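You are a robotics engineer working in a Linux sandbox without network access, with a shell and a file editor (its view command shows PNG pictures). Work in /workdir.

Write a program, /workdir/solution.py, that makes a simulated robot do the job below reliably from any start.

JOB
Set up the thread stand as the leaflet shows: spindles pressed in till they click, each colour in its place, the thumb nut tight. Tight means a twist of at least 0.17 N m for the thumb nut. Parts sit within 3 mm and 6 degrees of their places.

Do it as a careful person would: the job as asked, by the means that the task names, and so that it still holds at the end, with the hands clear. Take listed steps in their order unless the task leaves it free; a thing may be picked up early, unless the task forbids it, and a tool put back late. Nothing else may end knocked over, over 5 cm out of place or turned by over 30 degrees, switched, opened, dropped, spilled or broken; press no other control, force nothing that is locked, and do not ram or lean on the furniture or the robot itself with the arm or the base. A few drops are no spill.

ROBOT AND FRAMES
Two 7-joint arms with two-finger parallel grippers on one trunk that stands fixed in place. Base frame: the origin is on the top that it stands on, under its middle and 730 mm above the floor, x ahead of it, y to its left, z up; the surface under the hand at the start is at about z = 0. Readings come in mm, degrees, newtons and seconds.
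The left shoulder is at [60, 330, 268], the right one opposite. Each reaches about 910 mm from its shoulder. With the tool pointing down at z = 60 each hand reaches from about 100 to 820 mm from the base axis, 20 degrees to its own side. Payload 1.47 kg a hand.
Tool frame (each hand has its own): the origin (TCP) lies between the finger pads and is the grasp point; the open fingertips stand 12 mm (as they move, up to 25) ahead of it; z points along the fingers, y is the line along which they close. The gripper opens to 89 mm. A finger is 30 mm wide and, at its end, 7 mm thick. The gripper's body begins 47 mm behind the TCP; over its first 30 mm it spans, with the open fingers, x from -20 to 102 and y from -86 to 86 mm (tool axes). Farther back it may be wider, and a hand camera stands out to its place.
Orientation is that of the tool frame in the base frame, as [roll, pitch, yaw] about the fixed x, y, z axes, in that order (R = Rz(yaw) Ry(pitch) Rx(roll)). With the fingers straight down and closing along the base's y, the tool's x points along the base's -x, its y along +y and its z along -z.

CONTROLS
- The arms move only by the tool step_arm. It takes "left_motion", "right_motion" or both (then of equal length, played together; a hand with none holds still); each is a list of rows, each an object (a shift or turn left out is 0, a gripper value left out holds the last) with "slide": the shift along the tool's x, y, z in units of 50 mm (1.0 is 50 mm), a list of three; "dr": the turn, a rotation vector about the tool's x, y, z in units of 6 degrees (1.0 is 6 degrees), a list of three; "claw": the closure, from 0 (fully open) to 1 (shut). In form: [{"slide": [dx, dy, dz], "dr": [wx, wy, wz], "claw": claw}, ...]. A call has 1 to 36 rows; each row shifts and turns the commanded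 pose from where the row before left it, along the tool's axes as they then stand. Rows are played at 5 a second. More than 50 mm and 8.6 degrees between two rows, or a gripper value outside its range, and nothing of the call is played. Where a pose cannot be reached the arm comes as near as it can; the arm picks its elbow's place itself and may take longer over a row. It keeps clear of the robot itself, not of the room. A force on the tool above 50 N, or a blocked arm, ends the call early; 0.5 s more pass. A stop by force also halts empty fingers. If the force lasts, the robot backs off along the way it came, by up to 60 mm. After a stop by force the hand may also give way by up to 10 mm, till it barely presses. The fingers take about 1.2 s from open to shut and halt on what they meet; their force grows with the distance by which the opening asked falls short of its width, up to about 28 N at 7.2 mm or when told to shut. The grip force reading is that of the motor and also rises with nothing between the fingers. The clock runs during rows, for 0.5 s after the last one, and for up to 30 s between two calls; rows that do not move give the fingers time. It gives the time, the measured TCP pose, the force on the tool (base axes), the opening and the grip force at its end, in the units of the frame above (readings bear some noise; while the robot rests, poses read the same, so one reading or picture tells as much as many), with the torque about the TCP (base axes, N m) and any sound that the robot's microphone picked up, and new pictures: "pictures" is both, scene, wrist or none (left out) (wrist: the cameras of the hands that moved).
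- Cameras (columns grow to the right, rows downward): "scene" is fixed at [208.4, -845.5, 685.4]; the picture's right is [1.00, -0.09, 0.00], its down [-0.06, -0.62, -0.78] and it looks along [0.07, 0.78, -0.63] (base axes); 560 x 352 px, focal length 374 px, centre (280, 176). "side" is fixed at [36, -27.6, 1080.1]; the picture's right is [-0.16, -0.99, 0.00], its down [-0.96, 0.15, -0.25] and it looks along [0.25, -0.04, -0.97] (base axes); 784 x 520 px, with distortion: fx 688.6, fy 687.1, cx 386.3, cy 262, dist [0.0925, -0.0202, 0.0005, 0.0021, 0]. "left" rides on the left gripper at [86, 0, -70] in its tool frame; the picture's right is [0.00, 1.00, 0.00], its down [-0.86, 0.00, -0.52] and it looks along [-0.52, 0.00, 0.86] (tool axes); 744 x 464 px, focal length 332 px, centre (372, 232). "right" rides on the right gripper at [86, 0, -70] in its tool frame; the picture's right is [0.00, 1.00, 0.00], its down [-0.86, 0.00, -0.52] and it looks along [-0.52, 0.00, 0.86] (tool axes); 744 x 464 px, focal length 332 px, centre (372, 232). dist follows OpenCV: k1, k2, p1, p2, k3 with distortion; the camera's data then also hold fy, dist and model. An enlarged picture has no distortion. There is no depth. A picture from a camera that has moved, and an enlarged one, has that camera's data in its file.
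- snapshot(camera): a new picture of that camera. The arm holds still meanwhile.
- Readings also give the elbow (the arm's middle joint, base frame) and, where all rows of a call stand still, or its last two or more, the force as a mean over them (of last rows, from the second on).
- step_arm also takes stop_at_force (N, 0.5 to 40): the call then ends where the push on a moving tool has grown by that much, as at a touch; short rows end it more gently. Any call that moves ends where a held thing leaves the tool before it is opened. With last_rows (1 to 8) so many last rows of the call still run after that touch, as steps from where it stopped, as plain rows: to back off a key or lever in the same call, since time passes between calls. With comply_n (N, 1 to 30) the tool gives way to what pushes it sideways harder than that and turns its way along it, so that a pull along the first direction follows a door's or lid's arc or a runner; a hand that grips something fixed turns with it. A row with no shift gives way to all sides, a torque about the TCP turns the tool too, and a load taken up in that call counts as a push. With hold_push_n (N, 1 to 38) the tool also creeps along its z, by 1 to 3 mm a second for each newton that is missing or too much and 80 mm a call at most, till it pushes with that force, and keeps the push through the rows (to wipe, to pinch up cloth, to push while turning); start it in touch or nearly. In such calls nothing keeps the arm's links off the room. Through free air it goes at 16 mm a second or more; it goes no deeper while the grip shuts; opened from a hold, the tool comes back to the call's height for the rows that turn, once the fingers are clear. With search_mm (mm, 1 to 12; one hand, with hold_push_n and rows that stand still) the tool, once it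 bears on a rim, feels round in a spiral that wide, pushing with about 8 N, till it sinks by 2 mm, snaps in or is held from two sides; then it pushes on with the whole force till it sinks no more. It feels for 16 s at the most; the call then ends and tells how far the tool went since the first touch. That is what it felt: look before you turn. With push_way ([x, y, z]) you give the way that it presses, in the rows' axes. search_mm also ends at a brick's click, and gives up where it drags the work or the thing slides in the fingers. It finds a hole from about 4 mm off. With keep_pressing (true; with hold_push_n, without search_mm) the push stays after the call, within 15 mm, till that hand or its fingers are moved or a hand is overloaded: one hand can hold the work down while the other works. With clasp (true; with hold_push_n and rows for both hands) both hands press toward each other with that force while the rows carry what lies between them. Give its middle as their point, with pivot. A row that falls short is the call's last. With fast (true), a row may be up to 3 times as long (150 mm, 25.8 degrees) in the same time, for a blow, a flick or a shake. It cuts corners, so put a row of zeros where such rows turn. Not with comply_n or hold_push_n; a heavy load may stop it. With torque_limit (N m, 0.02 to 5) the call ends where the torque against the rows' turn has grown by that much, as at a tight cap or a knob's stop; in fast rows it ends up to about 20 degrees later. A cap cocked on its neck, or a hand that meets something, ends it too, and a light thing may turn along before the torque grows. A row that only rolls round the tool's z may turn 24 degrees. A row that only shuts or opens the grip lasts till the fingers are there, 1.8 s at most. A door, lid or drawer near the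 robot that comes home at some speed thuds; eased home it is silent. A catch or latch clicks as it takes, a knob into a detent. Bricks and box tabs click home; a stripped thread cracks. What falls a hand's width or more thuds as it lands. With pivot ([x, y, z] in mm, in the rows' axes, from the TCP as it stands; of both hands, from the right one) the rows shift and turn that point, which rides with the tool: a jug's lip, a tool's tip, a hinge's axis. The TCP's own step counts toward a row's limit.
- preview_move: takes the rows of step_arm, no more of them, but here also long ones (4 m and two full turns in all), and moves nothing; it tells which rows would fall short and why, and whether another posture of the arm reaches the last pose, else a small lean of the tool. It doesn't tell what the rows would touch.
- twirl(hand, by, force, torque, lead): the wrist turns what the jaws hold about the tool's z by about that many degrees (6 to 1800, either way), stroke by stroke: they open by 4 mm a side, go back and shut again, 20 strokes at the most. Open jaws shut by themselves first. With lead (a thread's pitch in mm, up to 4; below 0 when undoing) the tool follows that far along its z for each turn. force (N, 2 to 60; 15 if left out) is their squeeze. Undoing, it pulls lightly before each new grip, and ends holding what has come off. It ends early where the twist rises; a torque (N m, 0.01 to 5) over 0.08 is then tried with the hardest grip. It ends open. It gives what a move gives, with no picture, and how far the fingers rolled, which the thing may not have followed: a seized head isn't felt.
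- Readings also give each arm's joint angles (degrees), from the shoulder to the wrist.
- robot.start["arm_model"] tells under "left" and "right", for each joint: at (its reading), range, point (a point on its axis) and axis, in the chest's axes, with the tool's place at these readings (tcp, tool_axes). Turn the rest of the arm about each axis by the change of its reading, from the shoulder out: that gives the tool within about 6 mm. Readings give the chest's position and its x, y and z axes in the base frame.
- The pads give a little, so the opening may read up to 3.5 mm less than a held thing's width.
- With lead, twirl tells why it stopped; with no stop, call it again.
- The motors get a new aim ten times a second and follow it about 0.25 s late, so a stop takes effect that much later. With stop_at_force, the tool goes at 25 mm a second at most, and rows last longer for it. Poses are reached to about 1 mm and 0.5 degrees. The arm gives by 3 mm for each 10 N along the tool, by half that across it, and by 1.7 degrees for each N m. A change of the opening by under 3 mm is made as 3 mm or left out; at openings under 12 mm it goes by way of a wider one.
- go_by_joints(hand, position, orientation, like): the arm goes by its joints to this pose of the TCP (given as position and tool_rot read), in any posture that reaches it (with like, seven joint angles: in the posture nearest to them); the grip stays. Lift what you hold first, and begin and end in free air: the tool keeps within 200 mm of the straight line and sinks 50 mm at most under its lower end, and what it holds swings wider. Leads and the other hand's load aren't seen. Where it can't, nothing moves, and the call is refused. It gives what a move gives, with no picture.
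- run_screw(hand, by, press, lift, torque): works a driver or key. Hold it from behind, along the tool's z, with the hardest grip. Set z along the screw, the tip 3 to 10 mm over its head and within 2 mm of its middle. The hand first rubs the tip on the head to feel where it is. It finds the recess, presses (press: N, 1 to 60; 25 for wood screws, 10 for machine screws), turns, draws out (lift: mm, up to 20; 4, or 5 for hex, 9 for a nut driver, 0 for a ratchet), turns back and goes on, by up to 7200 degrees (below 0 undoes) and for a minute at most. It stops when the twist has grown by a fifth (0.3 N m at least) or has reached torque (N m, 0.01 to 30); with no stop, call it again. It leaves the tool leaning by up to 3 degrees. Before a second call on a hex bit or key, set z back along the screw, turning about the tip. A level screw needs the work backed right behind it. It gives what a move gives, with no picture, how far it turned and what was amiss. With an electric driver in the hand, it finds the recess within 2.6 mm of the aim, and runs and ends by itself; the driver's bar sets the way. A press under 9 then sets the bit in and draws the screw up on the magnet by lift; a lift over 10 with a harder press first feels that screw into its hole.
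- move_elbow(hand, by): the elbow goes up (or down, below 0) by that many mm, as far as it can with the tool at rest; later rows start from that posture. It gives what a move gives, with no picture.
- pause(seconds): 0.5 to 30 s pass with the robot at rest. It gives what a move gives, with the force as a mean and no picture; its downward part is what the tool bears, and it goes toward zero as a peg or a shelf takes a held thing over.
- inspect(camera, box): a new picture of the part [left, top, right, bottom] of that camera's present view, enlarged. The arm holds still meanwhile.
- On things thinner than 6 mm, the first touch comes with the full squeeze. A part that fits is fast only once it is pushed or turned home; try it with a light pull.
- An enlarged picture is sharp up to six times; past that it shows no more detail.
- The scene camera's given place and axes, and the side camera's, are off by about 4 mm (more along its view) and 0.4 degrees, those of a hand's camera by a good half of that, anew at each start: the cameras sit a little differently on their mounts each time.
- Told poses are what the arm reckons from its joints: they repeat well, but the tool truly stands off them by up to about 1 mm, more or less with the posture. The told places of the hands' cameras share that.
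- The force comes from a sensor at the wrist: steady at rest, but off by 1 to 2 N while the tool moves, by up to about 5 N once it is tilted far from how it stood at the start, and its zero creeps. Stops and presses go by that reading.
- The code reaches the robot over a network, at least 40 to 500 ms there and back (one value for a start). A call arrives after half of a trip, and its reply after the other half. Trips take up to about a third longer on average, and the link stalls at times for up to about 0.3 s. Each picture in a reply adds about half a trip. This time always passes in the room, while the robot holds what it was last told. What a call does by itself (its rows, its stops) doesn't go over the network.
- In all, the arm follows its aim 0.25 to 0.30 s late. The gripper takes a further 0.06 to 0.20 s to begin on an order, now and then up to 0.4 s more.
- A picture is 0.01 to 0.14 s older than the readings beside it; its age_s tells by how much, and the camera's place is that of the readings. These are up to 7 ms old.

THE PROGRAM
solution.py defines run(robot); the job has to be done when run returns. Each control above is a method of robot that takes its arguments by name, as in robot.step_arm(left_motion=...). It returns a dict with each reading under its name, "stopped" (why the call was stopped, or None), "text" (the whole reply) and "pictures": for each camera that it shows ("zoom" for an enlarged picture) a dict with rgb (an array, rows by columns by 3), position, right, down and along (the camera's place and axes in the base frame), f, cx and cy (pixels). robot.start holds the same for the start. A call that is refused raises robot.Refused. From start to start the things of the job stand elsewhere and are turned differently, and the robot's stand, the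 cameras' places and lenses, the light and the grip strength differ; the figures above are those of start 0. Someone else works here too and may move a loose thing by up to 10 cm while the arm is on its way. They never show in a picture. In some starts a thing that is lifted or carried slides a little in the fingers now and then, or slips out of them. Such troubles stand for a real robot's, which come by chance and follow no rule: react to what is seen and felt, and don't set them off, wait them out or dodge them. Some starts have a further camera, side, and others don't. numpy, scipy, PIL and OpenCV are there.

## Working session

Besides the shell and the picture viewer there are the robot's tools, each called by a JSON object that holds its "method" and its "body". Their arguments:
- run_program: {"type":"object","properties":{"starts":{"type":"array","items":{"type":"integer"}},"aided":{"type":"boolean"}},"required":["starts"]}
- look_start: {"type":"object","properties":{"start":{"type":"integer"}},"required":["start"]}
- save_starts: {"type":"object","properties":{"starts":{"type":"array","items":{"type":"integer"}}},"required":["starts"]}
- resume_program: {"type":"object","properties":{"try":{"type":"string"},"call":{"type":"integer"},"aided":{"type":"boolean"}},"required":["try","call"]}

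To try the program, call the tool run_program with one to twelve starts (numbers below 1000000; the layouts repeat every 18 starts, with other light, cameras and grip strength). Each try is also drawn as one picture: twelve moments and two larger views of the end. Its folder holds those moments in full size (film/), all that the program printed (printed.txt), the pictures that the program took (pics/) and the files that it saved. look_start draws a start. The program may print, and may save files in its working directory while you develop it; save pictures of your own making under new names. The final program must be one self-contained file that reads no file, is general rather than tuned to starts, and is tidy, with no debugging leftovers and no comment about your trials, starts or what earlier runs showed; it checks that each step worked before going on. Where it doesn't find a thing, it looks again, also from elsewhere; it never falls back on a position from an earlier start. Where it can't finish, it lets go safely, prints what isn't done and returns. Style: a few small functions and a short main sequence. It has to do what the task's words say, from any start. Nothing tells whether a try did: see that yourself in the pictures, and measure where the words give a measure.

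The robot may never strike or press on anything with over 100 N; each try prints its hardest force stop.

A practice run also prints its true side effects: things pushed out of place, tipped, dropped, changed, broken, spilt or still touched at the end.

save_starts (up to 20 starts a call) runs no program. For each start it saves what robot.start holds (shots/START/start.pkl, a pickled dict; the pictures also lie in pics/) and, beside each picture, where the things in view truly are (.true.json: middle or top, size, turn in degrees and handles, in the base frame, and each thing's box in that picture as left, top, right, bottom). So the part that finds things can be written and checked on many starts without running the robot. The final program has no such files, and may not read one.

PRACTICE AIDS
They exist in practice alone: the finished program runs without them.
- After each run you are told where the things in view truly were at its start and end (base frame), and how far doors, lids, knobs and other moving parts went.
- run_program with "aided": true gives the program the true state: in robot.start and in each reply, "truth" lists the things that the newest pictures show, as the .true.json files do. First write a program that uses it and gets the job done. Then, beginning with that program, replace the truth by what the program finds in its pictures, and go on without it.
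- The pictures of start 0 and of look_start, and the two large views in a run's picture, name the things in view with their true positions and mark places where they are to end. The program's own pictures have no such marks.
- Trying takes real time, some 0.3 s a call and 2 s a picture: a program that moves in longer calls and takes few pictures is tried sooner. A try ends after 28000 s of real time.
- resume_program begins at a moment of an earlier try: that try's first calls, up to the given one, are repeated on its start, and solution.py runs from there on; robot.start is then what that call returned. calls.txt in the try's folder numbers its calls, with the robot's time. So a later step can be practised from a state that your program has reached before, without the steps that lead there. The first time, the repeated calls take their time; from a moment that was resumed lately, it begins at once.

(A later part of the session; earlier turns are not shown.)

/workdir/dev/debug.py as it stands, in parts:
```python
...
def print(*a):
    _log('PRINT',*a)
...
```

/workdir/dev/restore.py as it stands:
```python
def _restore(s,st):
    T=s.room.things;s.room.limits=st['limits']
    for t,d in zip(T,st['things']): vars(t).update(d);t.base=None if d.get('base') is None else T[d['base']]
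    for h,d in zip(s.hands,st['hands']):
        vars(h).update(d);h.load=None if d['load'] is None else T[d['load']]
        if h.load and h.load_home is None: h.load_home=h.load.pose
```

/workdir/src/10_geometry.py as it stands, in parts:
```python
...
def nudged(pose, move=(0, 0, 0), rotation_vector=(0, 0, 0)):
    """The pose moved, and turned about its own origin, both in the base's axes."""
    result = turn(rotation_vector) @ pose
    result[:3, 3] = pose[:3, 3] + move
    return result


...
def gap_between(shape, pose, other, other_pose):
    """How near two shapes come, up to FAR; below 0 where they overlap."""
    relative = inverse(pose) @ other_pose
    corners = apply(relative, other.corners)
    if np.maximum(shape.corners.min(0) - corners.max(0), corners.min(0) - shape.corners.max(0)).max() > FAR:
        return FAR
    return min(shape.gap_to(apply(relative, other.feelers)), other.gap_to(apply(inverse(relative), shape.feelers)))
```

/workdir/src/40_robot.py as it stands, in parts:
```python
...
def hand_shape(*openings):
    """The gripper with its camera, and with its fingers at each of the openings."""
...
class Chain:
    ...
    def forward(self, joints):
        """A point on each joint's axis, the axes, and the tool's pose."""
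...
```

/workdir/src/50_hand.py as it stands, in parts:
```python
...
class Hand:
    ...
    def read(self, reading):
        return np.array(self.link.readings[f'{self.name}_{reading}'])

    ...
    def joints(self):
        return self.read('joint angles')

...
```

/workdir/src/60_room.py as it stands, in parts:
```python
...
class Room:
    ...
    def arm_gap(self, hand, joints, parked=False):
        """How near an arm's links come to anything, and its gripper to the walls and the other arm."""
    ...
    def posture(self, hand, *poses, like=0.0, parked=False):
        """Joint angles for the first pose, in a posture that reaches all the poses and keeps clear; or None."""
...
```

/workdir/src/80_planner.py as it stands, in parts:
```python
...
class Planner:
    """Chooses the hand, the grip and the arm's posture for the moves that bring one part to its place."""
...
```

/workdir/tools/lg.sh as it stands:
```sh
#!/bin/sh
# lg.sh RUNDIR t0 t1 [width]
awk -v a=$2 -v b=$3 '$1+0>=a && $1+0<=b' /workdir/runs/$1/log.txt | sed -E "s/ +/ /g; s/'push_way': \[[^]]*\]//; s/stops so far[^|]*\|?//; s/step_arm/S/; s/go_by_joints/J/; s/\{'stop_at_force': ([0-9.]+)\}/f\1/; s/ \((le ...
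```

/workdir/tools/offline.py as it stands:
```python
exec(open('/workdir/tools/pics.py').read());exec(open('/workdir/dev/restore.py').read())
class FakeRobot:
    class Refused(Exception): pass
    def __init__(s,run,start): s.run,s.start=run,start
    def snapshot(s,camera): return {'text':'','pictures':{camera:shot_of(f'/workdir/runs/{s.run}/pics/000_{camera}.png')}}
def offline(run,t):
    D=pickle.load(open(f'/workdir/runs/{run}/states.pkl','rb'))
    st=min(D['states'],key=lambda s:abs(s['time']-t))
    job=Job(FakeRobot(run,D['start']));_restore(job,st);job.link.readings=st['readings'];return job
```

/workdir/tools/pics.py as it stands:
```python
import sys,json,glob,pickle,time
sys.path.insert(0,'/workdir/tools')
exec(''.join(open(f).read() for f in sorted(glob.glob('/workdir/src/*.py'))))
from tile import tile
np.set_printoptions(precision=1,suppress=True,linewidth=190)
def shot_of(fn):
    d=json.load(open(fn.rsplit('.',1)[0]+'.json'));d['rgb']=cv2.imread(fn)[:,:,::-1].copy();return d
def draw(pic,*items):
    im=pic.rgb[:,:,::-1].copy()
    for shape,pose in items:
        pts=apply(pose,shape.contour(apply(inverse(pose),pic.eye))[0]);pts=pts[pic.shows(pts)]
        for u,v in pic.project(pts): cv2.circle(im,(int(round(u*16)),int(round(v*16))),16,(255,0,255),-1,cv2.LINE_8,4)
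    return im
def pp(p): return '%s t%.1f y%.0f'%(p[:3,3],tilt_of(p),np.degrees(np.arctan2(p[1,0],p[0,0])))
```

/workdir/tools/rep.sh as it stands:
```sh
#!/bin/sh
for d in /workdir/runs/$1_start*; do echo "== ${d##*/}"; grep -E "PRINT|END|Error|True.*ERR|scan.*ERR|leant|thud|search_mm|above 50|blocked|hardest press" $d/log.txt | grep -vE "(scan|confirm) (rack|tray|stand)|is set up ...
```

{"method": "run_program", "body": {"starts": [89,90,91,92,93,94,95,96,97,98,99,100], "aided": true}}

```text
start 89: the program ran to its end; ended at 940 s after 453 calls; force stops 0; side effects: none; picture: runs/025_start89/film.png
truly, at the start (base frame, mm): thread stand base middle [199.0, -28.0, 25.0], turned -173.0 degrees; cone holder middle [196.0, 125.0, 17.0], turned 19.0 degrees; red thread cone middle [252.0, -348.0, 47.0], turned -85.0 degrees; cone holder middle [293.0, 252.0, 25.0], turned -112.0 degrees; yellow thread cone middle [186.0, -384.0, 47.0], turned 2.0 degrees; cone holder middle [336.0, 148.0, 25.0], turned -136.0 degrees; blue thread cone middle [245.0, -270.0, 47.0], turned -85.0 degrees; red bobbin middle [151.0, -260.0, 14.0], turned -161.0 degrees; blue bobbin middle [298.0, -283.0, 14.0], turned 174.0 degrees; mast middle [351.0, 299.0, 107.0], turned -91.0 degrees; thread guide bar middle [351.0, -340.0, 25.0], turned -85.0 degrees; spindle middle [256.0, 316.0, 58.0], turned -91.0 degrees; spindle middle [255.0, 251.0, 58.0], turned -91.0 degrees; spindle middle [254.0, 186.0, 58.0], turned -91.0 degrees; thumb nut middle [151.0, 332.0, 19.0], turned -48.0 degrees; leaflet middle [530.0, -35.0, 133.0], turned -90.0 degrees
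truly, at the end (base frame, mm): thread stand base middle [199.0, -28.0, 25.0], turned -173.0 degrees; cone holder middle [124.0, -27.0, 49.0], turned 37.0 degrees; red thread cone middle [272.0, -9.0, 71.0], turned -2.0 degrees; cone holder middle [272.0, -10.0, 49.0], turned -158.0 degrees; yellow thread cone middle [198.0, -18.0, 71.0], turned 97.0 degrees; cone holder middle [198.0, -19.0, 49.0], turned -155.0 degrees; blue thread cone middle [124.0, -26.0, 71.0], turned -68.0 degrees; red bobbin middle [230.0, 23.0, 26.0], turned -147.0 degrees; blue bobbin middle [156.0, 14.0, 26.0], turned -141.0 degrees; mast middle [204.0, -70.0, 119.0], turned -173.0 degrees; thread guide bar middle [203.0, -58.0, 204.0], turned -174.0 degrees; spindle middle [123.0, -27.0, 70.0], turned -178.0 degrees; spindle middle [198.0, -18.0, 70.0], turned -47.0 degrees; spindle middle [272.0, -9.0, 70.0], turned -110.0 degrees; thumb nut middle [204.0, -70.0, 219.0], turned -148.0 degrees; parts board middle [266.0, -347.0, 10.0], turned -85.0 degrees

start 90: the program ran to its end; ended at 1180 s after 485 calls; force stops 0; side effects: none; picture: runs/025_start90/film.png
truly, at the start (base frame, mm): thread stand base middle [315.0, -98.0, 25.0], turned 9.0 degrees; cone holder middle [374.0, 68.0, 21.0], turned -92.0 degrees; red thread cone middle [321.0, -353.0, 47.0], turned 18.0 degrees; cone holder middle [424.0, 161.0, 25.0], turned 49.0 degrees; yellow thread cone middle [307.0, -447.0, 47.0], turned -84.0 degrees; cone holder middle [247.0, 234.0, 25.0], turned -112.0 degrees; blue thread cone middle [189.0, -266.0, 45.0], turned -175.0 degrees; red bobbin middle [188.0, -436.0, 11.0], turned 166.0 degrees; blue bobbin middle [278.0, -280.0, 14.0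], turned 57.0 degrees; mast middle [405.0, 240.0, 107.0], turned -90.0 degrees; thread guide bar middle [397.0, -359.0, 25.0], turned -84.0 degrees; spindle middle [310.0, 255.0, 58.0], turned -90.0 degrees; spindle middle [310.0, 190.0, 58.0], turned -90.0 degrees; spindle middle [310.0, 125.0, 58.0], turned -90.0 degrees; thumb nut middle [362.0, 287.0, 19.0], turned -64.0 degrees; leaflet middle [577.0, -63.0, 133.0], turned -91.0 degrees
truly, at the end (base frame, mm): thread stand base middle [315.0, -98.0, 25.0], turned 9.0 degrees; cone holder middle [243.0, -119.0, 49.0], turned -102.0 degrees; red thread cone middle [243.0, -118.0, 71.0], turned 80.0 degrees; cone holder middle [317.0, -108.0, 49.0], turned 17.0 degrees; yellow thread cone middle [318.0, -107.0, 71.0], turned -18.0 degrees; cone holder middle [391.0, -97.0, 49.0], turned -132.0 degrees; blue thread cone middle [392.0, -96.0, 71.0], turned -152.0 degrees; red bobbin middle [285.0, -150.0, 26.0], turned -96.0 degrees; blue bobbin middle [359.0, -138.0, 26.0], turned 117.0 degrees; mast middle [309.0, -56.0, 119.0], turned -173.0 degrees; thread guide bar middle [310.0, -68.0, 204.0], turned 7.0 degrees; spindle middle [391.0, -96.0, 70.0], turned 99.0 degrees; spindle middle [317.0, -108.0, 70.0], turned -122.0 degrees; spindle middle [242.0, -119.0, 70.0], turned -150.0 degrees; thumb nut middle [309.0, -56.0, 219.0], turned -134.0 degrees; parts board middle [313.0, -368.0, 10.0], turned -84.0 degrees

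start 91: the program ran to its end; ended at 909 s after 426 calls; force stops 0; side effects: none; picture: runs/025_start91/film.png
truly, at the start (base frame, mm): thread stand base middle [291.0, -27.0, 25.0], turned -21.0 degrees; cone holder middle [456.0, 231.0, 25.0], turned -146.0 degrees; red thread cone middle [382.0, -231.0, 47.0], turned 160.0 degrees; cone holder middle [237.0, 226.0, 23.0], turned 25.0 degrees; yellow thread cone middle [249.0, -408.0, 44.0], turned -93.0 degrees; cone holder middle [308.0, 229.0, 25.0], turned 18.0 degrees; blue thread cone middle [234.0, -226.0, 44.0], turned -103.0 degrees; red bobbin middle [389.0, -315.0, 14.0], turned 57.0 degrees; blue bobbin middle [305.0, -290.0, 14.0], turned -77.0 degrees; mast middle [447.0, 273.0, 107.0], turned -85.0 degrees; thread guide bar middle [461.0, -300.0, 25.0], turned -83.0 degrees; spindle middle [352.0, 280.0, 58.0], turned -85.0 degrees; spindle middle [357.0, 216.0, 58.0], turned -85.0 degrees; spindle middle [362.0, 151.0, 58.0], turned -85.0 degrees; thumb nut middle [307.0, 300.0, 19.0], turned -1.0 degrees; parts board middle [372.0, 217.0, 21.0], turned -85.0 degrees
truly, at the end (base frame, mm): thread stand base middle [291.0, -27.0, 25.0], turned -21.0 degrees; cone holder middle [358.0, -64.0, 49.0], turned -141.0 degrees; red thread cone middle [218.0, -9.0, 71.0], turned -166.0 degrees; cone holder middle [288.0, -37.0, 49.0], turned 26.0 degrees; yellow thread cone middle [287.0, -36.0, 71.0], turned -6.0 degrees; cone holder middle [218.0, -10.0, 49.0], turned -25.0 degrees; blue thread cone middle [357.0, -63.0, 71.0], turned -74.0 degrees; red bobbin middle [240.0, -58.0, 26.0], turned 66.0 degrees; blue bobbin middle [309.0, -85.0, 26.0], turned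 -54.0 degrees; mast middle [306.0, 12.0, 119.0], turned -112.0 degrees; thread guide bar middle [302.0, 1.0, 204.0], turned -22.0 degrees; spindle middle [358.0, -64.0, 70.0], turned -100.0 degrees; spindle middle [288.0, -37.0, 70.0], turned -130.0 degrees; spindle middle [218.0, -10.0, 70.0], turned -112.0 degrees; thumb nut middle [306.0, 12.0, 219.0], turned -66.0 degrees; parts board middle [372.0, 217.0, 21.0], turned -85.0 degrees

start 92: the program ran to its end; ended at 991 s after 446 calls; force stops 0; side effects: none; picture: runs/025_start92/film.png
truly, at the start (base frame, mm): thread stand base middle [242.0, -98.0, 25.0], turned 172.0 degrees; cone holder middle [463.0, 261.0, 21.0], turned 38.0 degrees; red thread cone middle [200.0, -247.0, 45.0], turned 7.0 degrees; cone holder middle [253.0, 87.0, 25.0], turned 114.0 degrees; yellow thread cone middle [188.0, -322.0, 44.0], turned -97.0 degrees; cone holder middle [270.0, 246.0, 25.0], turned -108.0 degrees; blue thread cone middle [322.0, -264.0, 47.0], turned -97.0 degrees; red bobbin middle [256.0, -332.0, 14.0], turned 8.0 degrees; blue bobbin middle [210.0, -411.0, 14.0], turned -128.0 degrees; mast middle [400.0, 226.0, 107.0], turned -94.0 degrees; thread guide bar middle [411.0, -354.0, 25.0], turned -97.0 degrees; spindle middle [306.0, 247.0, 58.0], turned -94.0 degrees; spindle middle [302.0, 183.0, 58.0], turned -94.0 degrees; spindle middle [297.0, 118.0, 58.0], turned -94.0 degrees; thumb nut middle [395.0, 139.0, 19.0], turned 85.0 degrees; leaflet middle [580.0, -85.0, 133.0], turned -90.0 degrees
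truly, at the end (base frame, mm): thread stand base middle [242.0, -98.0, 25.0], turned 172.0 degrees; cone holder middle [319.0, -99.0, 49.0], turned -17.0 degrees; red thread cone middle [318.0, -98.0, 71.0], turned 33.0 degrees; cone holder middle [244.0, -88.0, 49.0], turned 98.0 degrees; yellow thread cone middle [244.0, -88.0, 71.0], turned -45.0 degrees; cone holder middle [170.0, -78.0, 49.0], turned -143.0 degrees; blue thread cone middle [169.0, -78.0, 71.0], turned -45.0 degrees; red bobbin middle [286.0, -57.0, 26.0], turned 59.0 degrees; blue bobbin middle [212.0, -46.0, 26.0], turned -71.0 degrees; mast middle [237.0, -140.0, 119.0], turned 171.0 degrees; thread guide bar middle [239.0, -129.0, 204.0], turned 170.0 degrees; spindle middle [169.0, -78.0, 70.0], turned -142.0 degrees; spindle middle [244.0, -89.0, 70.0], turned -123.0 degrees; spindle middle [318.0, -99.0, 70.0], turned -104.0 degrees; thumb nut middle [237.0, -140.0, 219.0], turned 32.0 degrees; parts board middle [327.0, -343.0, 10.0], turned -97.0 degrees

start 93: the program ran to its end; ended at 1143 s after 468 calls; force stops 0; side effects: none; picture: runs/025_start93/film.png
truly, at the start (base frame, mm): thread stand base middle [326.0, -93.0, 25.0], turned 39.0 degrees; cone holder middle [436.0, 259.0, 25.0], turned -66.0 degrees; red thread cone middle [290.0, -381.0, 47.0], turned -103.0 degrees; cone holder middle [183.0, 256.0, 21.0], turned -166.0 degrees; yellow thread cone middle [273.0, -457.0, 47.0], turned -103.0 degrees; cone holder middle [345.0, 167.0, 25.0], turned -5.0 degrees; blue thread cone middle [308.0, -305.0, 47.0], turned -103.0 degrees; red bobbin middle [205.0, -449.0, 14.0], turned 11.0 degrees; blue bobbin middle [191.0, -284.0, 10.0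], turned 71.0 degrees; mast middle [402.0, 214.0, 107.0], turned -93.0 degrees; thread guide bar middle [387.0, -403.0, 25.0], turned -103.0 degrees; spindle middle [308.0, 234.0, 58.0], turned -93.0 degrees; spindle middle [304.0, 169.0, 58.0], turned -93.0 degrees; spindle middle [301.0, 104.0, 58.0], turned -93.0 degrees; thumb nut middle [441.0, 165.0, 19.0], turned 45.0 degrees; leaflet middle [578.0, -75.0, 133.0], turned -90.0 degrees
truly, at the end (base frame, mm): thread stand base middle [326.0, -93.0, 25.0], turned 39.0 degrees; cone holder middle [333.0, -101.0, 49.0], turned -46.0 degrees; red thread cone middle [275.0, -147.0, 71.0], turned -48.0 degrees; cone holder middle [274.0, -148.0, 49.0], turned -169.0 degrees; yellow thread cone middle [333.0, -100.0, 71.0], turned -34.0 degrees; cone holder middle [392.0, -55.0, 49.0], turned -4.0 degrees; blue thread cone middle [391.0, -55.0, 71.0], turned -62.0 degrees; red bobbin middle [326.0, -153.0, 26.0], turned 56.0 degrees; blue bobbin middle [385.0, -106.0, 26.0], turned 115.0 degrees; mast middle [300.0, -60.0, 119.0], turned -141.0 degrees; thread guide bar middle [307.0, -69.0, 204.0], turned 38.0 degrees; spindle middle [391.0, -54.0, 70.0], turned -111.0 degrees; spindle middle [333.0, -101.0, 70.0], turned -115.0 degrees; spindle middle [274.0, -148.0, 70.0], turned -121.0 degrees; thumb nut middle [300.0, -60.0, 219.0], turned 22.0 degrees; parts board middle [305.0, -384.0, 10.0], turned -103.0 degrees

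start 94: the program ran to its end; ended at 930 s after 436 calls; force stops 0; side effects: none; picture: runs/025_start94/film.png
truly, at the start (base frame, mm): thread stand base middle [196.0, 25.0, 25.0], turned -117.0 degrees; cone holder middle [161.0, 356.0, 25.0], turned 23.0 degrees; red thread cone middle [260.0, -260.0, 47.0], turned -90.0 degrees; cone holder middle [395.0, 267.0, 25.0], turned 144.0 degrees; yellow thread cone middle [155.0, -367.0, 45.0], turned -2.0 degrees; cone holder middle [309.0, 332.0, 25.0], turned 167.0 degrees; blue thread cone middle [166.0, -168.0, 47.0], turned -30.0 degrees; red bobbin middle [219.0, -336.0, 14.0], turned -91.0 degrees; blue bobbin middle [266.0, -337.0, 14.0], turned 14.0 degrees; mast middle [348.0, 346.0, 107.0], turned -87.0 degrees; thread guide bar middle [360.0, -260.0, 25.0], turned -90.0 degrees; spindle middle [253.0, 356.0, 58.0], turned -87.0 degrees; spindle middle [256.0, 291.0, 58.0], turned -87.0 degrees; spindle middle [259.0, 226.0, 58.0], turned -87.0 degrees; thumb nut middle [312.0, 212.0, 19.0], turned 9.0 degrees; parts board middle [275.0, -260.0, 10.0], turned -90.0 degrees
truly, at the end (base frame, mm): thread stand base middle [196.0, 25.0, 25.0], turned -117.0 degrees; cone holder middle [153.0, -37.0, 49.0], turned -44.0 degrees; red thread cone middle [221.0, 96.0, 71.0], turned -41.0 degrees; cone holder middle [187.0, 29.0, 49.0], turned 84.0 degrees; yellow thread cone middle [187.0, 30.0, 71.0], turned 104.0 degrees; cone holder middle [221.0, 96.0, 49.0], turned 117.0 degrees; blue thread cone middle [153.0, -36.0, 71.0], turned -24.0 degrees; red bobbin middle [171.0, 79.0, 26.0], turned 0.0 degrees; blue bobbin middle [137.0, 12.0, 26.0], turned 38.0 degrees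; mast middle [233.0, 6.0, 119.0], turned -117.0 degrees; thread guide bar middle [223.0, 11.0, 204.0], turned -117.0 degrees; spindle middle [153.0, -37.0, 70.0], turned -172.0 degrees; spindle middle [187.0, 29.0, 70.0], turned -149.0 degrees; spindle middle [221.0, 96.0, 70.0], turned -114.0 degrees; thumb nut middle [233.0, 6.0, 219.0], turned -42.0 degrees; parts board middle [271.0, 291.0, 21.0], turned -87.0 degrees

start 95: the program ran to its end; ended at 469 s after 223 calls; force stops 0; side effects: none; picture: runs/025_start95/film.png
truly, at the start (base frame, mm): thread stand base middle [308.0, -30.0, 25.0], turned -8.0 degrees; cone holder middle [433.0, 223.0, 25.0], turned 175.0 degrees; red thread cone middle [321.0, -337.0, 47.0], turned -115.0 degrees; cone holder middle [448.0, 172.0, 22.0], turned -13.0 degrees; yellow thread cone middle [309.0, -421.0, 47.0], turned -84.0 degrees; cone holder middle [207.0, 270.0, 25.0], turned -56.0 degrees; blue thread cone middle [282.0, -242.0, 47.0], turned 34.0 degrees; red bobbin middle [194.0, -349.0, 14.0], turned 33.0 degrees; blue bobbin middle [238.0, -340.0, 14.0], turned -102.0 degrees; mast middle [394.0, 246.0, 107.0], turned -92.0 degrees; thread guide bar middle [399.0, -333.0, 25.0], turned -84.0 degrees; spindle middle [300.0, 265.0, 58.0], turned -92.0 degrees; spindle middle [297.0, 201.0, 58.0], turned -92.0 degrees; spindle middle [295.0, 136.0, 58.0], turned -92.0 degrees; thumb nut middle [410.0, 109.0, 19.0], turned -30.0 degrees; leaflet middle [580.0, -85.0, 133.0], turned -90.0 degrees
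truly, at the end (base frame, mm): thread stand base middle [308.0, -30.0, 25.0], turned -8.0 degrees; cone holder middle [433.0, 223.0, 25.0], turned 175.0 degrees; red thread cone middle [321.0, -337.0, 47.0], turned -115.0 degrees; cone holder middle [480.0, 180.0, 17.0], turned -15.0 degrees; yellow thread cone middle [309.0, -421.0, 47.0], turned -84.0 degrees; cone holder middle [207.0, 270.0, 25.0], turned -56.0 degrees; blue thread cone middle [282.0, -242.0, 47.0], turned 34.0 degrees; red bobbin middle [265.0, -72.0, 26.0], turned 107.0 degrees; blue bobbin middle [339.0, -82.0, 26.0], turned -35.0 degrees; mast middle [394.0, 246.0, 107.0], turned -92.0 degrees; thread guide bar middle [399.0, -333.0, 25.0], turned -84.0 degrees; spindle middle [381.0, -51.0, 70.0], turned -115.0 degrees; spindle middle [306.0, -40.0, 70.0], turned -114.0 degrees; spindle middle [232.0, -30.0, 70.0], turned -113.0 degrees; thumb nut middle [410.0, 109.0, 19.0], turned -30.0 degrees; parts board middle [315.0, -342.0, 10.0], turned -84.0 degrees

start 96: the program ran to its end; ended at 957 s after 442 calls; force stops 0; side effects: none; picture: runs/025_start96/film.png
truly, at the start (base frame, mm): thread stand base middle [358.0, -35.0, 25.0], turned -169.0 degrees; cone holder middle [233.0, 247.0, 21.0], turned 90.0 degrees; red thread cone middle [305.0, -415.0, 47.0], turned -171.0 degrees; cone holder middle [412.0, 190.0, 25.0], turned -74.0 degrees; yellow thread cone middle [407.0, -373.0, 47.0], turned 11.0 degrees; cone holder middle [438.0, 281.0, 25.0], turned 170.0 degrees; blue thread cone middle [405.0, -259.0, 47.0], turned -61.0 degrees; red bobbin middle [237.0, -415.0, 6.0], turned 76.0 degrees; blue bobbin middle [317.0, -290.0, 14.0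], turned 114.0 degrees; mast middle [453.0, 240.0, 107.0], turned -91.0 degrees; thread guide bar middle [473.0, -363.0, 25.0], turned -91.0 degrees; spindle middle [358.0, 256.0, 58.0], turned -91.0 degrees; spindle middle [358.0, 191.0, 58.0], turned -91.0 degrees; spindle middle [357.0, 126.0, 58.0], turned -91.0 degrees; thumb nut middle [432.0, 104.0, 19.0], turned 59.0 degrees; leaflet middle [630.0, -85.0, 133.0], turned -90.0 degrees
truly, at the end (base frame, mm): thread stand base middle [358.0, -35.0, 25.0], turned -169.0 degrees; cone holder middle [357.0, -26.0, 49.0], turned 21.0 degrees; red thread cone middle [431.0, -11.0, 71.0], turned -120.0 degrees; cone holder middle [283.0, -40.0, 49.0], turned -143.0 degrees; yellow thread cone middle [358.0, -26.0, 71.0], turned 62.0 degrees; blue thread cone middle [284.0, -39.0, 71.0], turned -18.0 degrees; red bobbin middle [386.0, 18.0, 26.0], turned 152.0 degrees; blue bobbin middle [313.0, 4.0, 26.0], turned 153.0 degrees; mast middle [366.0, -77.0, 119.0], turned -170.0 degrees; thread guide bar middle [364.0, -65.0, 204.0], turned -170.0 degrees; spindle middle [283.0, -40.0, 70.0], turned -116.0 degrees; spindle middle [356.0, -26.0, 70.0], turned -100.0 degrees; spindle middle [430.0, -11.0, 70.0], turned -104.0 degrees; thumb nut middle [366.0, -77.0, 219.0], turned 15.0 degrees; parts board middle [389.0, -361.0, 10.0], turned -91.0 degrees; parts board middle [372.0, 191.0, 21.0], turned -91.0 degrees

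start 97: the program ran to its end; ended at 1223 s after 523 calls; force stops 0; side effects: none; picture: runs/025_start97/film.png
truly, at the start (base frame, mm): thread stand base middle [234.0, -90.0, 25.0], turned 134.0 degrees; cone holder middle [135.0, 131.0, 22.0], turned 122.0 degrees; red thread cone middle [271.0, -366.0, 47.0], turned -93.0 degrees; cone holder middle [174.0, 232.0, 25.0], turned -12.0 degrees; yellow thread cone middle [147.0, -276.0, 44.0], turned -172.0 degrees; cone holder middle [308.0, 101.0, 25.0], turned -18.0 degrees; blue thread cone middle [228.0, -283.0, 47.0], turned -173.0 degrees; red bobbin middle [212.0, -350.0, 14.0], turned -95.0 degrees; blue bobbin middle [154.0, -347.0, 10.0], turned 80.0 degrees; mast middle [345.0, 252.0, 107.0], turned -86.0 degrees; thread guide bar middle [370.0, -371.0, 25.0], turned -93.0 degrees; spindle middle [249.0, 261.0, 58.0], turned -86.0 degrees; spindle middle [254.0, 196.0, 58.0], turned -86.0 degrees; spindle middle [258.0, 131.0, 58.0], turned -86.0 degrees; thumb nut middle [203.0, 286.0, 19.0], turned 21.0 degrees; parts board middle [269.0, 197.0, 21.0], turned -86.0 degrees
truly, at the end (base frame, mm): thread stand base middle [234.0, -90.0, 25.0], turned 134.0 degrees; cone holder middle [242.0, -82.0, 49.0], turned 114.0 degrees; red thread cone middle [295.0, -136.0, 71.0], turned -40.0 degrees; cone holder middle [190.0, -29.0, 49.0], turned -24.0 degrees; yellow thread cone middle [242.0, -82.0, 71.0], turned -142.0 degrees; cone holder middle [294.0, -137.0, 49.0], turned -17.0 degrees; blue thread cone middle [190.0, -29.0, 71.0], turned -119.0 degrees; red bobbin middle [294.0, -84.0, 26.0], turned -47.0 degrees; blue bobbin middle [242.0, -31.0, 26.0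], turned -57.0 degrees; mast middle [204.0, -119.0, 119.0], turned -137.0 degrees; thread guide bar middle [213.0, -111.0, 204.0], turned 131.0 degrees; spindle middle [189.0, -29.0, 70.0], turned -50.0 degrees; spindle middle [241.0, -83.0, 70.0], turned -122.0 degrees; spindle middle [293.0, -137.0, 70.0], turned -92.0 degrees; thumb nut middle [204.0, -119.0, 219.0], turned -39.0 degrees; parts board middle [286.0, -367.0, 10.0], turned -93.0 degrees

start 98: the program ran to its end; ended at 970 s after 451 calls; force stops 0; side effects: none; picture: runs/025_start98/film.png
truly, at the start (base frame, mm): thread stand base middle [311.0, 24.0, 25.0], turned 3.0 degrees; cone holder middle [351.0, 375.0, 25.0], turned -7.0 degrees; red thread cone middle [311.0, -258.0, 47.0], turned -165.0 degrees; cone holder middle [267.0, 220.0, 25.0], turned 53.0 degrees; yellow thread cone middle [290.0, -359.0, 47.0], turned -60.0 degrees; cone holder middle [368.0, 171.0, 21.0], turned 91.0 degrees; blue thread cone middle [355.0, -183.0, 47.0], turned -76.0 degrees; red bobbin middle [222.0, -357.0, 14.0], turned -113.0 degrees; blue bobbin middle [246.0, -185.0, 14.0], turned 146.0 degrees; mast middle [405.0, 340.0, 107.0], turned -90.0 degrees; thread guide bar middle [425.0, -272.0, 25.0], turned -89.0 degrees; spindle middle [310.0, 355.0, 58.0], turned -90.0 degrees; spindle middle [310.0, 290.0, 58.0], turned -90.0 degrees; spindle middle [310.0, 225.0, 58.0], turned -90.0 degrees; thumb nut middle [366.0, 232.0, 19.0], turned 8.0 degrees; leaflet middle [580.0, 15.0, 133.0], turned -90.0 degrees
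truly, at the end (base frame, mm): thread stand base middle [311.0, 24.0, 25.0], turned 3.0 degrees; cone holder middle [237.0, 10.0, 49.0], turned -86.0 degrees; red thread cone middle [236.0, 11.0, 71.0], turned -116.0 degrees; cone holder middle [311.0, 14.0, 49.0], turned 34.0 degrees; yellow thread cone middle [311.0, 14.0, 71.0], turned 5.0 degrees; cone holder middle [386.0, 18.0, 49.0], turned 81.0 degrees; blue thread cone middle [386.0, 19.0, 71.0], turned -62.0 degrees; red bobbin middle [275.0, -25.0, 26.0], turned 33.0 degrees; blue bobbin middle [350.0, -21.0, 26.0], turned 160.0 degrees; mast middle [308.0, 66.0, 119.0], turned -178.0 degrees; thread guide bar middle [308.0, 54.0, 204.0], turned 2.0 degrees; spindle middle [386.0, 18.0, 70.0], turned -145.0 degrees; spindle middle [311.0, 14.0, 70.0], turned -131.0 degrees; spindle middle [236.0, 11.0, 70.0], turned -117.0 degrees; thumb nut middle [308.0, 66.0, 219.0], turned -22.0 degrees; parts board middle [325.0, 290.0, 21.0], turned -90.0 degrees

start 99: the program ran to its end; ended at 1231 s after 504 calls; force stops 0; side effects: none; picture: runs/025_start99/film.png
truly, at the start (base frame, mm): thread stand base middle [239.0, -95.0, 25.0], turned -18.0 degrees; cone holder middle [158.0, 235.0, 25.0], turned 6.0 degrees; red thread cone middle [260.0, -360.0, 47.0], turned -90.0 degrees; cone holder middle [230.0, 191.0, 25.0], turned 99.0 degrees; yellow thread cone middle [260.0, -438.0, 47.0], turned -90.0 degrees; cone holder middle [147.0, 96.0, 21.0], turned -110.0 degrees; blue thread cone middle [259.0, -235.0, 44.0], turned -111.0 degrees; red bobbin middle [152.0, -367.0, 14.0], turned -4.0 degrees; blue bobbin middle [137.0, -434.0, 6.0], turned 112.0 degrees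; mast middle [361.0, 235.0, 107.0], turned -88.0 degrees; thread guide bar middle [360.0, -360.0, 25.0], turned -90.0 degrees; spindle middle [266.0, 247.0, 58.0], turned -88.0 degrees; spindle middle [268.0, 182.0, 58.0], turned -88.0 degrees; spindle middle [270.0, 117.0, 58.0], turned -88.0 degrees; thumb nut middle [326.0, 235.0, 19.0], turned 161.0 degrees; leaflet middle [530.0, -85.0, 133.0], turned -90.0 degrees
truly, at the end (base frame, mm): thread stand base middle [239.0, -95.0, 25.0], turned -18.0 degrees; cone holder middle [308.0, -129.0, 49.0], turned -8.0 degrees; red thread cone middle [166.0, -80.0, 71.0], turned -5.0 degrees; cone holder middle [165.0, -81.0, 49.0], turned 89.0 degrees; yellow thread cone middle [237.0, -104.0, 71.0], turned 4.0 degrees; cone holder middle [237.0, -105.0, 49.0], turned -163.0 degrees; blue thread cone middle [307.0, -129.0, 71.0], turned -61.0 degrees; red bobbin middle [189.0, -128.0, 26.0], turned 55.0 degrees; blue bobbin middle [261.0, -151.0, 26.0], turned 147.0 degrees; mast middle [252.0, -55.0, 119.0], turned -108.0 degrees; thread guide bar middle [249.0, -66.0, 204.0], turned -16.0 degrees; spindle middle [307.0, -128.0, 70.0], turned -119.0 degrees; spindle middle [236.0, -105.0, 70.0], turned -114.0 degrees; spindle middle [165.0, -81.0, 70.0], turned -114.0 degrees; thumb nut middle [252.0, -55.0, 219.0], turned 80.0 degrees; parts board middle [275.0, -360.0, 10.0], turned -90.0 degrees

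start 100: the program ran to its end; ended at 1045 s after 439 calls; force stops 0; side effects: none; picture: runs/025_start100/film.png
truly, at the start (base frame, mm): thread stand base middle [371.0, -85.0, 25.0], turned -160.0 degrees; cone holder middle [234.0, 127.0, 22.0], turned -104.0 degrees; red thread cone middle [275.0, -251.0, 47.0], turned -178.0 degrees; cone holder middle [454.0, 181.0, 25.0], turned -57.0 degrees; yellow thread cone middle [375.0, -357.0, 47.0], turned 96.0 degrees; cone holder middle [507.0, 283.0, 22.0], turned 90.0 degrees; blue thread cone middle [254.0, -431.0, 47.0], turned -90.0 degrees; red bobbin middle [244.0, -346.0, 14.0], turned 36.0 degrees; blue bobbin middle [313.0, -352.0, 14.0], turned 39.0 degrees; mast middle [450.0, 258.0, 107.0], turned -91.0 degrees; thread guide bar middle [443.0, -371.0, 25.0], turned -95.0 degrees; spindle middle [355.0, 274.0, 58.0], turned -91.0 degrees; spindle middle [354.0, 209.0, 58.0], turned -91.0 degrees; spindle middle [353.0, 144.0, 58.0], turned -91.0 degrees; thumb nut middle [438.0, 107.0, 19.0], turned 129.0 degrees; leaflet middle [630.0, -127.0, 133.0], turned -90.0 degrees
truly, at the end (base frame, mm): thread stand base middle [371.0, -85.0, 25.0], turned -160.0 degrees; cone holder middle [368.0, -76.0, 49.0], turned -121.0 degrees; red thread cone middle [439.0, -50.0, 71.0], turned -171.0 degrees; cone holder middle [298.0, -101.0, 49.0], turned -79.0 degrees; yellow thread cone middle [369.0, -75.0, 71.0], turned 147.0 degrees; cone holder middle [438.0, -50.0, 49.0], turned 60.0 degrees; blue thread cone middle [298.0, -101.0, 71.0], turned -10.0 degrees; red bobbin middle [390.0, -28.0, 26.0], turned 139.0 degrees; blue bobbin middle [320.0, -54.0, 26.0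], turned 86.0 degrees; mast middle [386.0, -125.0, 119.0], turned -158.0 degrees; thread guide bar middle [382.0, -114.0, 204.0], turned -161.0 degrees; spindle middle [297.0, -102.0, 70.0], turned -171.0 degrees; spindle middle [368.0, -76.0, 70.0], turned -123.0 degrees; spindle middle [438.0, -50.0, 70.0], turned -113.0 degrees; thumb nut middle [386.0, -125.0, 219.0], turned 91.0 degrees; parts board middle [358.0, -364.0, 10.0], turned -95.0 degrees
```

```bash
cd /workdir; tools/rep.sh 025 12 110; tools/lg.sh 025_start95 400 480 150 | grep -v " fit " | tail -12
```

```text
== 025_start100
x555.5 step_arm left 2 SEARCH [ 296.6 -101.8 99.5] the left tool went since the first touch: [-1.0, 0.6, -61.6
1044.6 END cpu 158.53
== 025_start89
x202.2 step_arm right 2 SEARCH [230.9 22.2 55.4] the right tool went since the first touch: [-0.2, -0.4, -13.1
x518.1 the red cone has shifted in the fingers.
x940.4 END cpu 203.30
== 025_start90
x282.5 the right cone holder is not where it was.
x413.6 the right spindle slipped out of the fingers.
x725.7 the red cone has shifted in the fingers.
1180.0 END cpu 186.54
== 025_start91
x909.4 END cpu 165.39
== 025_start92
x433.2 step_arm left 2 SEARCH [316.3 -95. 96.2] the left tool went since the first touch: [-0.4, 0.7, -64.3]
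x991.2 END cpu 197.28
== 025_start93
x679.9 the blue cone is not where it was.
1142.4 END cpu 191.47
== 025_start94
x929.5 END cpu 218.15
== 025_start95
x8  423.4 the left hand has no free way to [232. -31. 180.].
x423.4 the left hand has no free way to [232. -32. 180.].
x2  423.4 the left hand has no free way to [232. -31. 180.].
x423.4 the left hand has no free way to [232. -32. 180.].
x2  423.4 the left hand has no free way to [232. -31. 180.].
x423.4 the left hand has no free way to [232. -32. 180.].
x5  423.4 the left hand has no free way to [232. -31. 180.].
x423.4 Giving up: the left cone holder is not right after 20 tries. left cone holder
x468.3 END cpu 255.72
== 025_start96
x323.4 the middle spindle has shifted in the fingers.
x956.9 END cpu 167.42
== 025_start97
x3  202.7 the left hand has no free way to [ 214. -350. 73.].
x266.3 the red bobbin is not where it was left.
x379.7 the blue bobbin is not where it was left.
x577.3 the middle cone holder is not where it was.
x696.9 go_by_joints was refused: it found no way there; nothing moved.
x745.2 the right cone holder slipped out of the fingers.
1223.0 END cpu 361.98
== 025_start98
x2  173.1 the red bobbin is not where it was.
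x275.6 step_arm right 2 SEARCH [279. -21.3 61.5] the right tool went since the first touch: [-2.3, -1.9, -5.6]
x331.7 the left spindle has shifted in the fingers.
x970.3 END cpu 207.96
== 025_start99
x805.0 the blue cone slipped out of the fingers.
1230.7 END cpu 246.01
 423.4 PRINT Trying again: the left hand has no free way to [232. -31. 180.].
 423.4 PRINT Trying again: the left hand has no free way to [232. -31. 180.].
 423.4 PRINT Trying again: the left hand has no free way to [232. -31. 180.].
 423.4 PRINT Trying again: the left hand has no free way to [232. -31. 180.].
 423.4 PRINT Giving up: the left cone holder is not right after 20 tries. Not fitted: left cone holder, middle cone holder, right cone holder, red con
 455.9 J left 0 [479.5 179.8 83.5] F [ 0.4 0.1 -0.3] T [-0.02, 0.07, 0.02] o 27.50 [ 20. 8. 0. 133. -0. 38. 0.] 
 460.7 S left 20 f4 [480.4 179.8 43.3] F [ 0.4 -0.2 0.3] T [0.0, 0.07, 0.02] o 27.50 
 462.0 S left 1 [480.3 179.8 43.3] F [ 0.2 -0.1 0.1] T [0.0, 0.05, 0.02] o 35.70 
 463.7 S left 4 [479.5 180.1 83.7] F [ 0.1 0. -0.2] T [0.0, 0.03, 0.02] o 35.70 
 464.9 confirm left cone holder True [480.2 179.5 0. ] t0.0 y-30 err [ 0.2 -0.5 0. ] tilt 0
 468.3 J left 0 [356.7 372.1 380.6] F [-0.1 0.2 0.1] T [-0.04, 0.02, 0.01] o 35.70 [ -8. -44. 0. 132. 0. 80. 0.] 
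 468.3 END cpu 255.72
```

```bash
cd /workdir && tools/lg.sh 025_start95 385 423.4 170 | grep -v " fit \|PRINT" | tail -10; cat > /tmp/a.py <<'E'
exec(open('/workdir/tools/offline.py').read())
job=offline('025_start95',423.4)
hand=job.hands[0];room=job.room;part=hand.load
job.planner=Planner(room,part)
print(pp(hand.pose),hand.joints,pp(part.pose),room.limits)
def why(j):
    tool=hand.chain.forward(j)[2]
    g=[(round(gap_between(hand_shape(round(hand.opening)),tool,t.shape,t.pose),1),'hand',t.name) for t in room.things if t is not part]
    g+=[(round(gap_between(part.shape,tool@hand.load_pose,t.shape,t.pose),1),'load',t.name) for t in room.things if t is not part]
    return tool[:3,3],sorted(g)[:1],round(room.arm_gap(hand,j),1)
for up in (0,10,20,40,60,80,100,150,200):
    j=room.posture(hand,nudged(hand.pose,up*Z),like=hand.joints[2]);print(up,j,j is not None and why(j))
print(why(hand.joints))
E
python /tmp/a.py | sed 's/np.float64//g; s/array//'
```

```text
 402.9 S left 2 [380.3 -51.9 173.6] F [ 0.3 0. -0.3] T [0.0, 0.07, 0.02] o 0.00 
 402.9 PLAN left cone holder place [442.9 171.6 5.8] t19.9 y91 0.3s left pitch 0 [ 0. -0. 42.8] w 29 costs 0.53 0.52 [ 19. 20. 0. 114. 6. 65. -3.]
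 405.2 S left 1 [380.3 -51.9 173.1] F [0.3 0. 0. ] T [0.0, 0.06, 0.02] o 36.80 
 409.6 J left 0 [357.8 371.6 263. ] F [ 0.2 -0.1 0. ] T [0.0, 0.04, 0.02] o 36.80 [ -8. -47. 0. 152. 0. 62. 0.] 
 412.8 J left 0 [471.3 170. 85. ] F [ 0.5 -0.3 -0.1] T [0.05, 0.07, 0.0] o 36.80 [ 19. 20. 0. 114. 6. 65. -3.] 
 414.1 confirm left cone holder True [442.2 171.2 5.8] t20.3 y-20 err [ 0.1 -1. -0.3] tilt 20
 417.2 S left 1 [465.4 171. 70.6] F [ 0.4 -0.3 -0.1] T [0.05, 0.06, 0.01] o 36.80 
 419.6 S left 7 f5 [457. 171.1 46.4] F [ 0.5 -0.3 0.1] T [0.05, 0.06, 0.01] o 36.80 
 421.3 S left 1 [457.2 171.1 46.6] F [ 0.6 -0.3 0.1] T [0.07, 0.07, 0.01] o 27.50 
 423.4 S left 6 [456.5 171.5 91. ] F [ 0.5 -0.5 -0.3] T [0.08, 0.07, 0.01] o 27.50 
[456.5 171.5  91. ] t159.6 y-19 [ 18.1  17.5   0.9 116.7   5.9  65.5  -2.7] [441.4 172.1  50.2] t20.7 y-20 [672.9 486.1]
0 [ 19.   17.5   0.  116.8   6.3  65.5  -2.9] (([456.4, 171.6,  91. ]), [((6.7), 'hand', 'leaflet')], 30.0)
10 [ 18.9  16.5   0.  116.3   6.2  67.   -2.8] (([456.4, 171.5, 101. ]), [((5.1), 'hand', 'leaflet')], 30.0)
20 [ 18.9  15.5   0.  115.8   6.1  68.4  -2.6] (([456.5, 171.5, 111. ]), [((3.4), 'hand', 'leaflet')], 30.0)
40 [ 18.9  13.8   0.  114.6   6.   71.4  -2.3] (([456.5, 171.5, 131. ]), [((1.0), 'hand', 'leaflet')], 30.0)
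60 [ 18.8  12.2   0.  113.2   5.9  74.3  -2. ] (([456.5, 171.5, 151. ]), [((2.7), 'hand', 'leaflet')], 30.0)
80 [ 18.8  10.8   0.  111.5   5.8  77.4  -1.8] (([456.5, 171.5, 171. ]), [((10.2), 'hand', 'leaflet')], 30.0)
100 [ 18.7   9.6   0.  109.7   5.7  80.4  -1.5] (([456.5, 171.5, 191. ]), [((17.3), 'hand', 'leaflet')], 30.0)
150 [ 18.6   7.5   0.  104.1   5.6  88.1  -0.8] (([456.4, 171.6, 240.8]), [(30.0, 'hand', 'blue bobbin')], 30.0)
200 [18.5  6.7  0.  96.9  5.6 96.1 -0.2] (([456.4, 171.5, 291. ]), [(30.0, 'hand', 'blue bobbin')], 30.0)
(([457. , 171.8,  91.2]), [((6.8), 'hand', 'leaflet')], 30.0)
```

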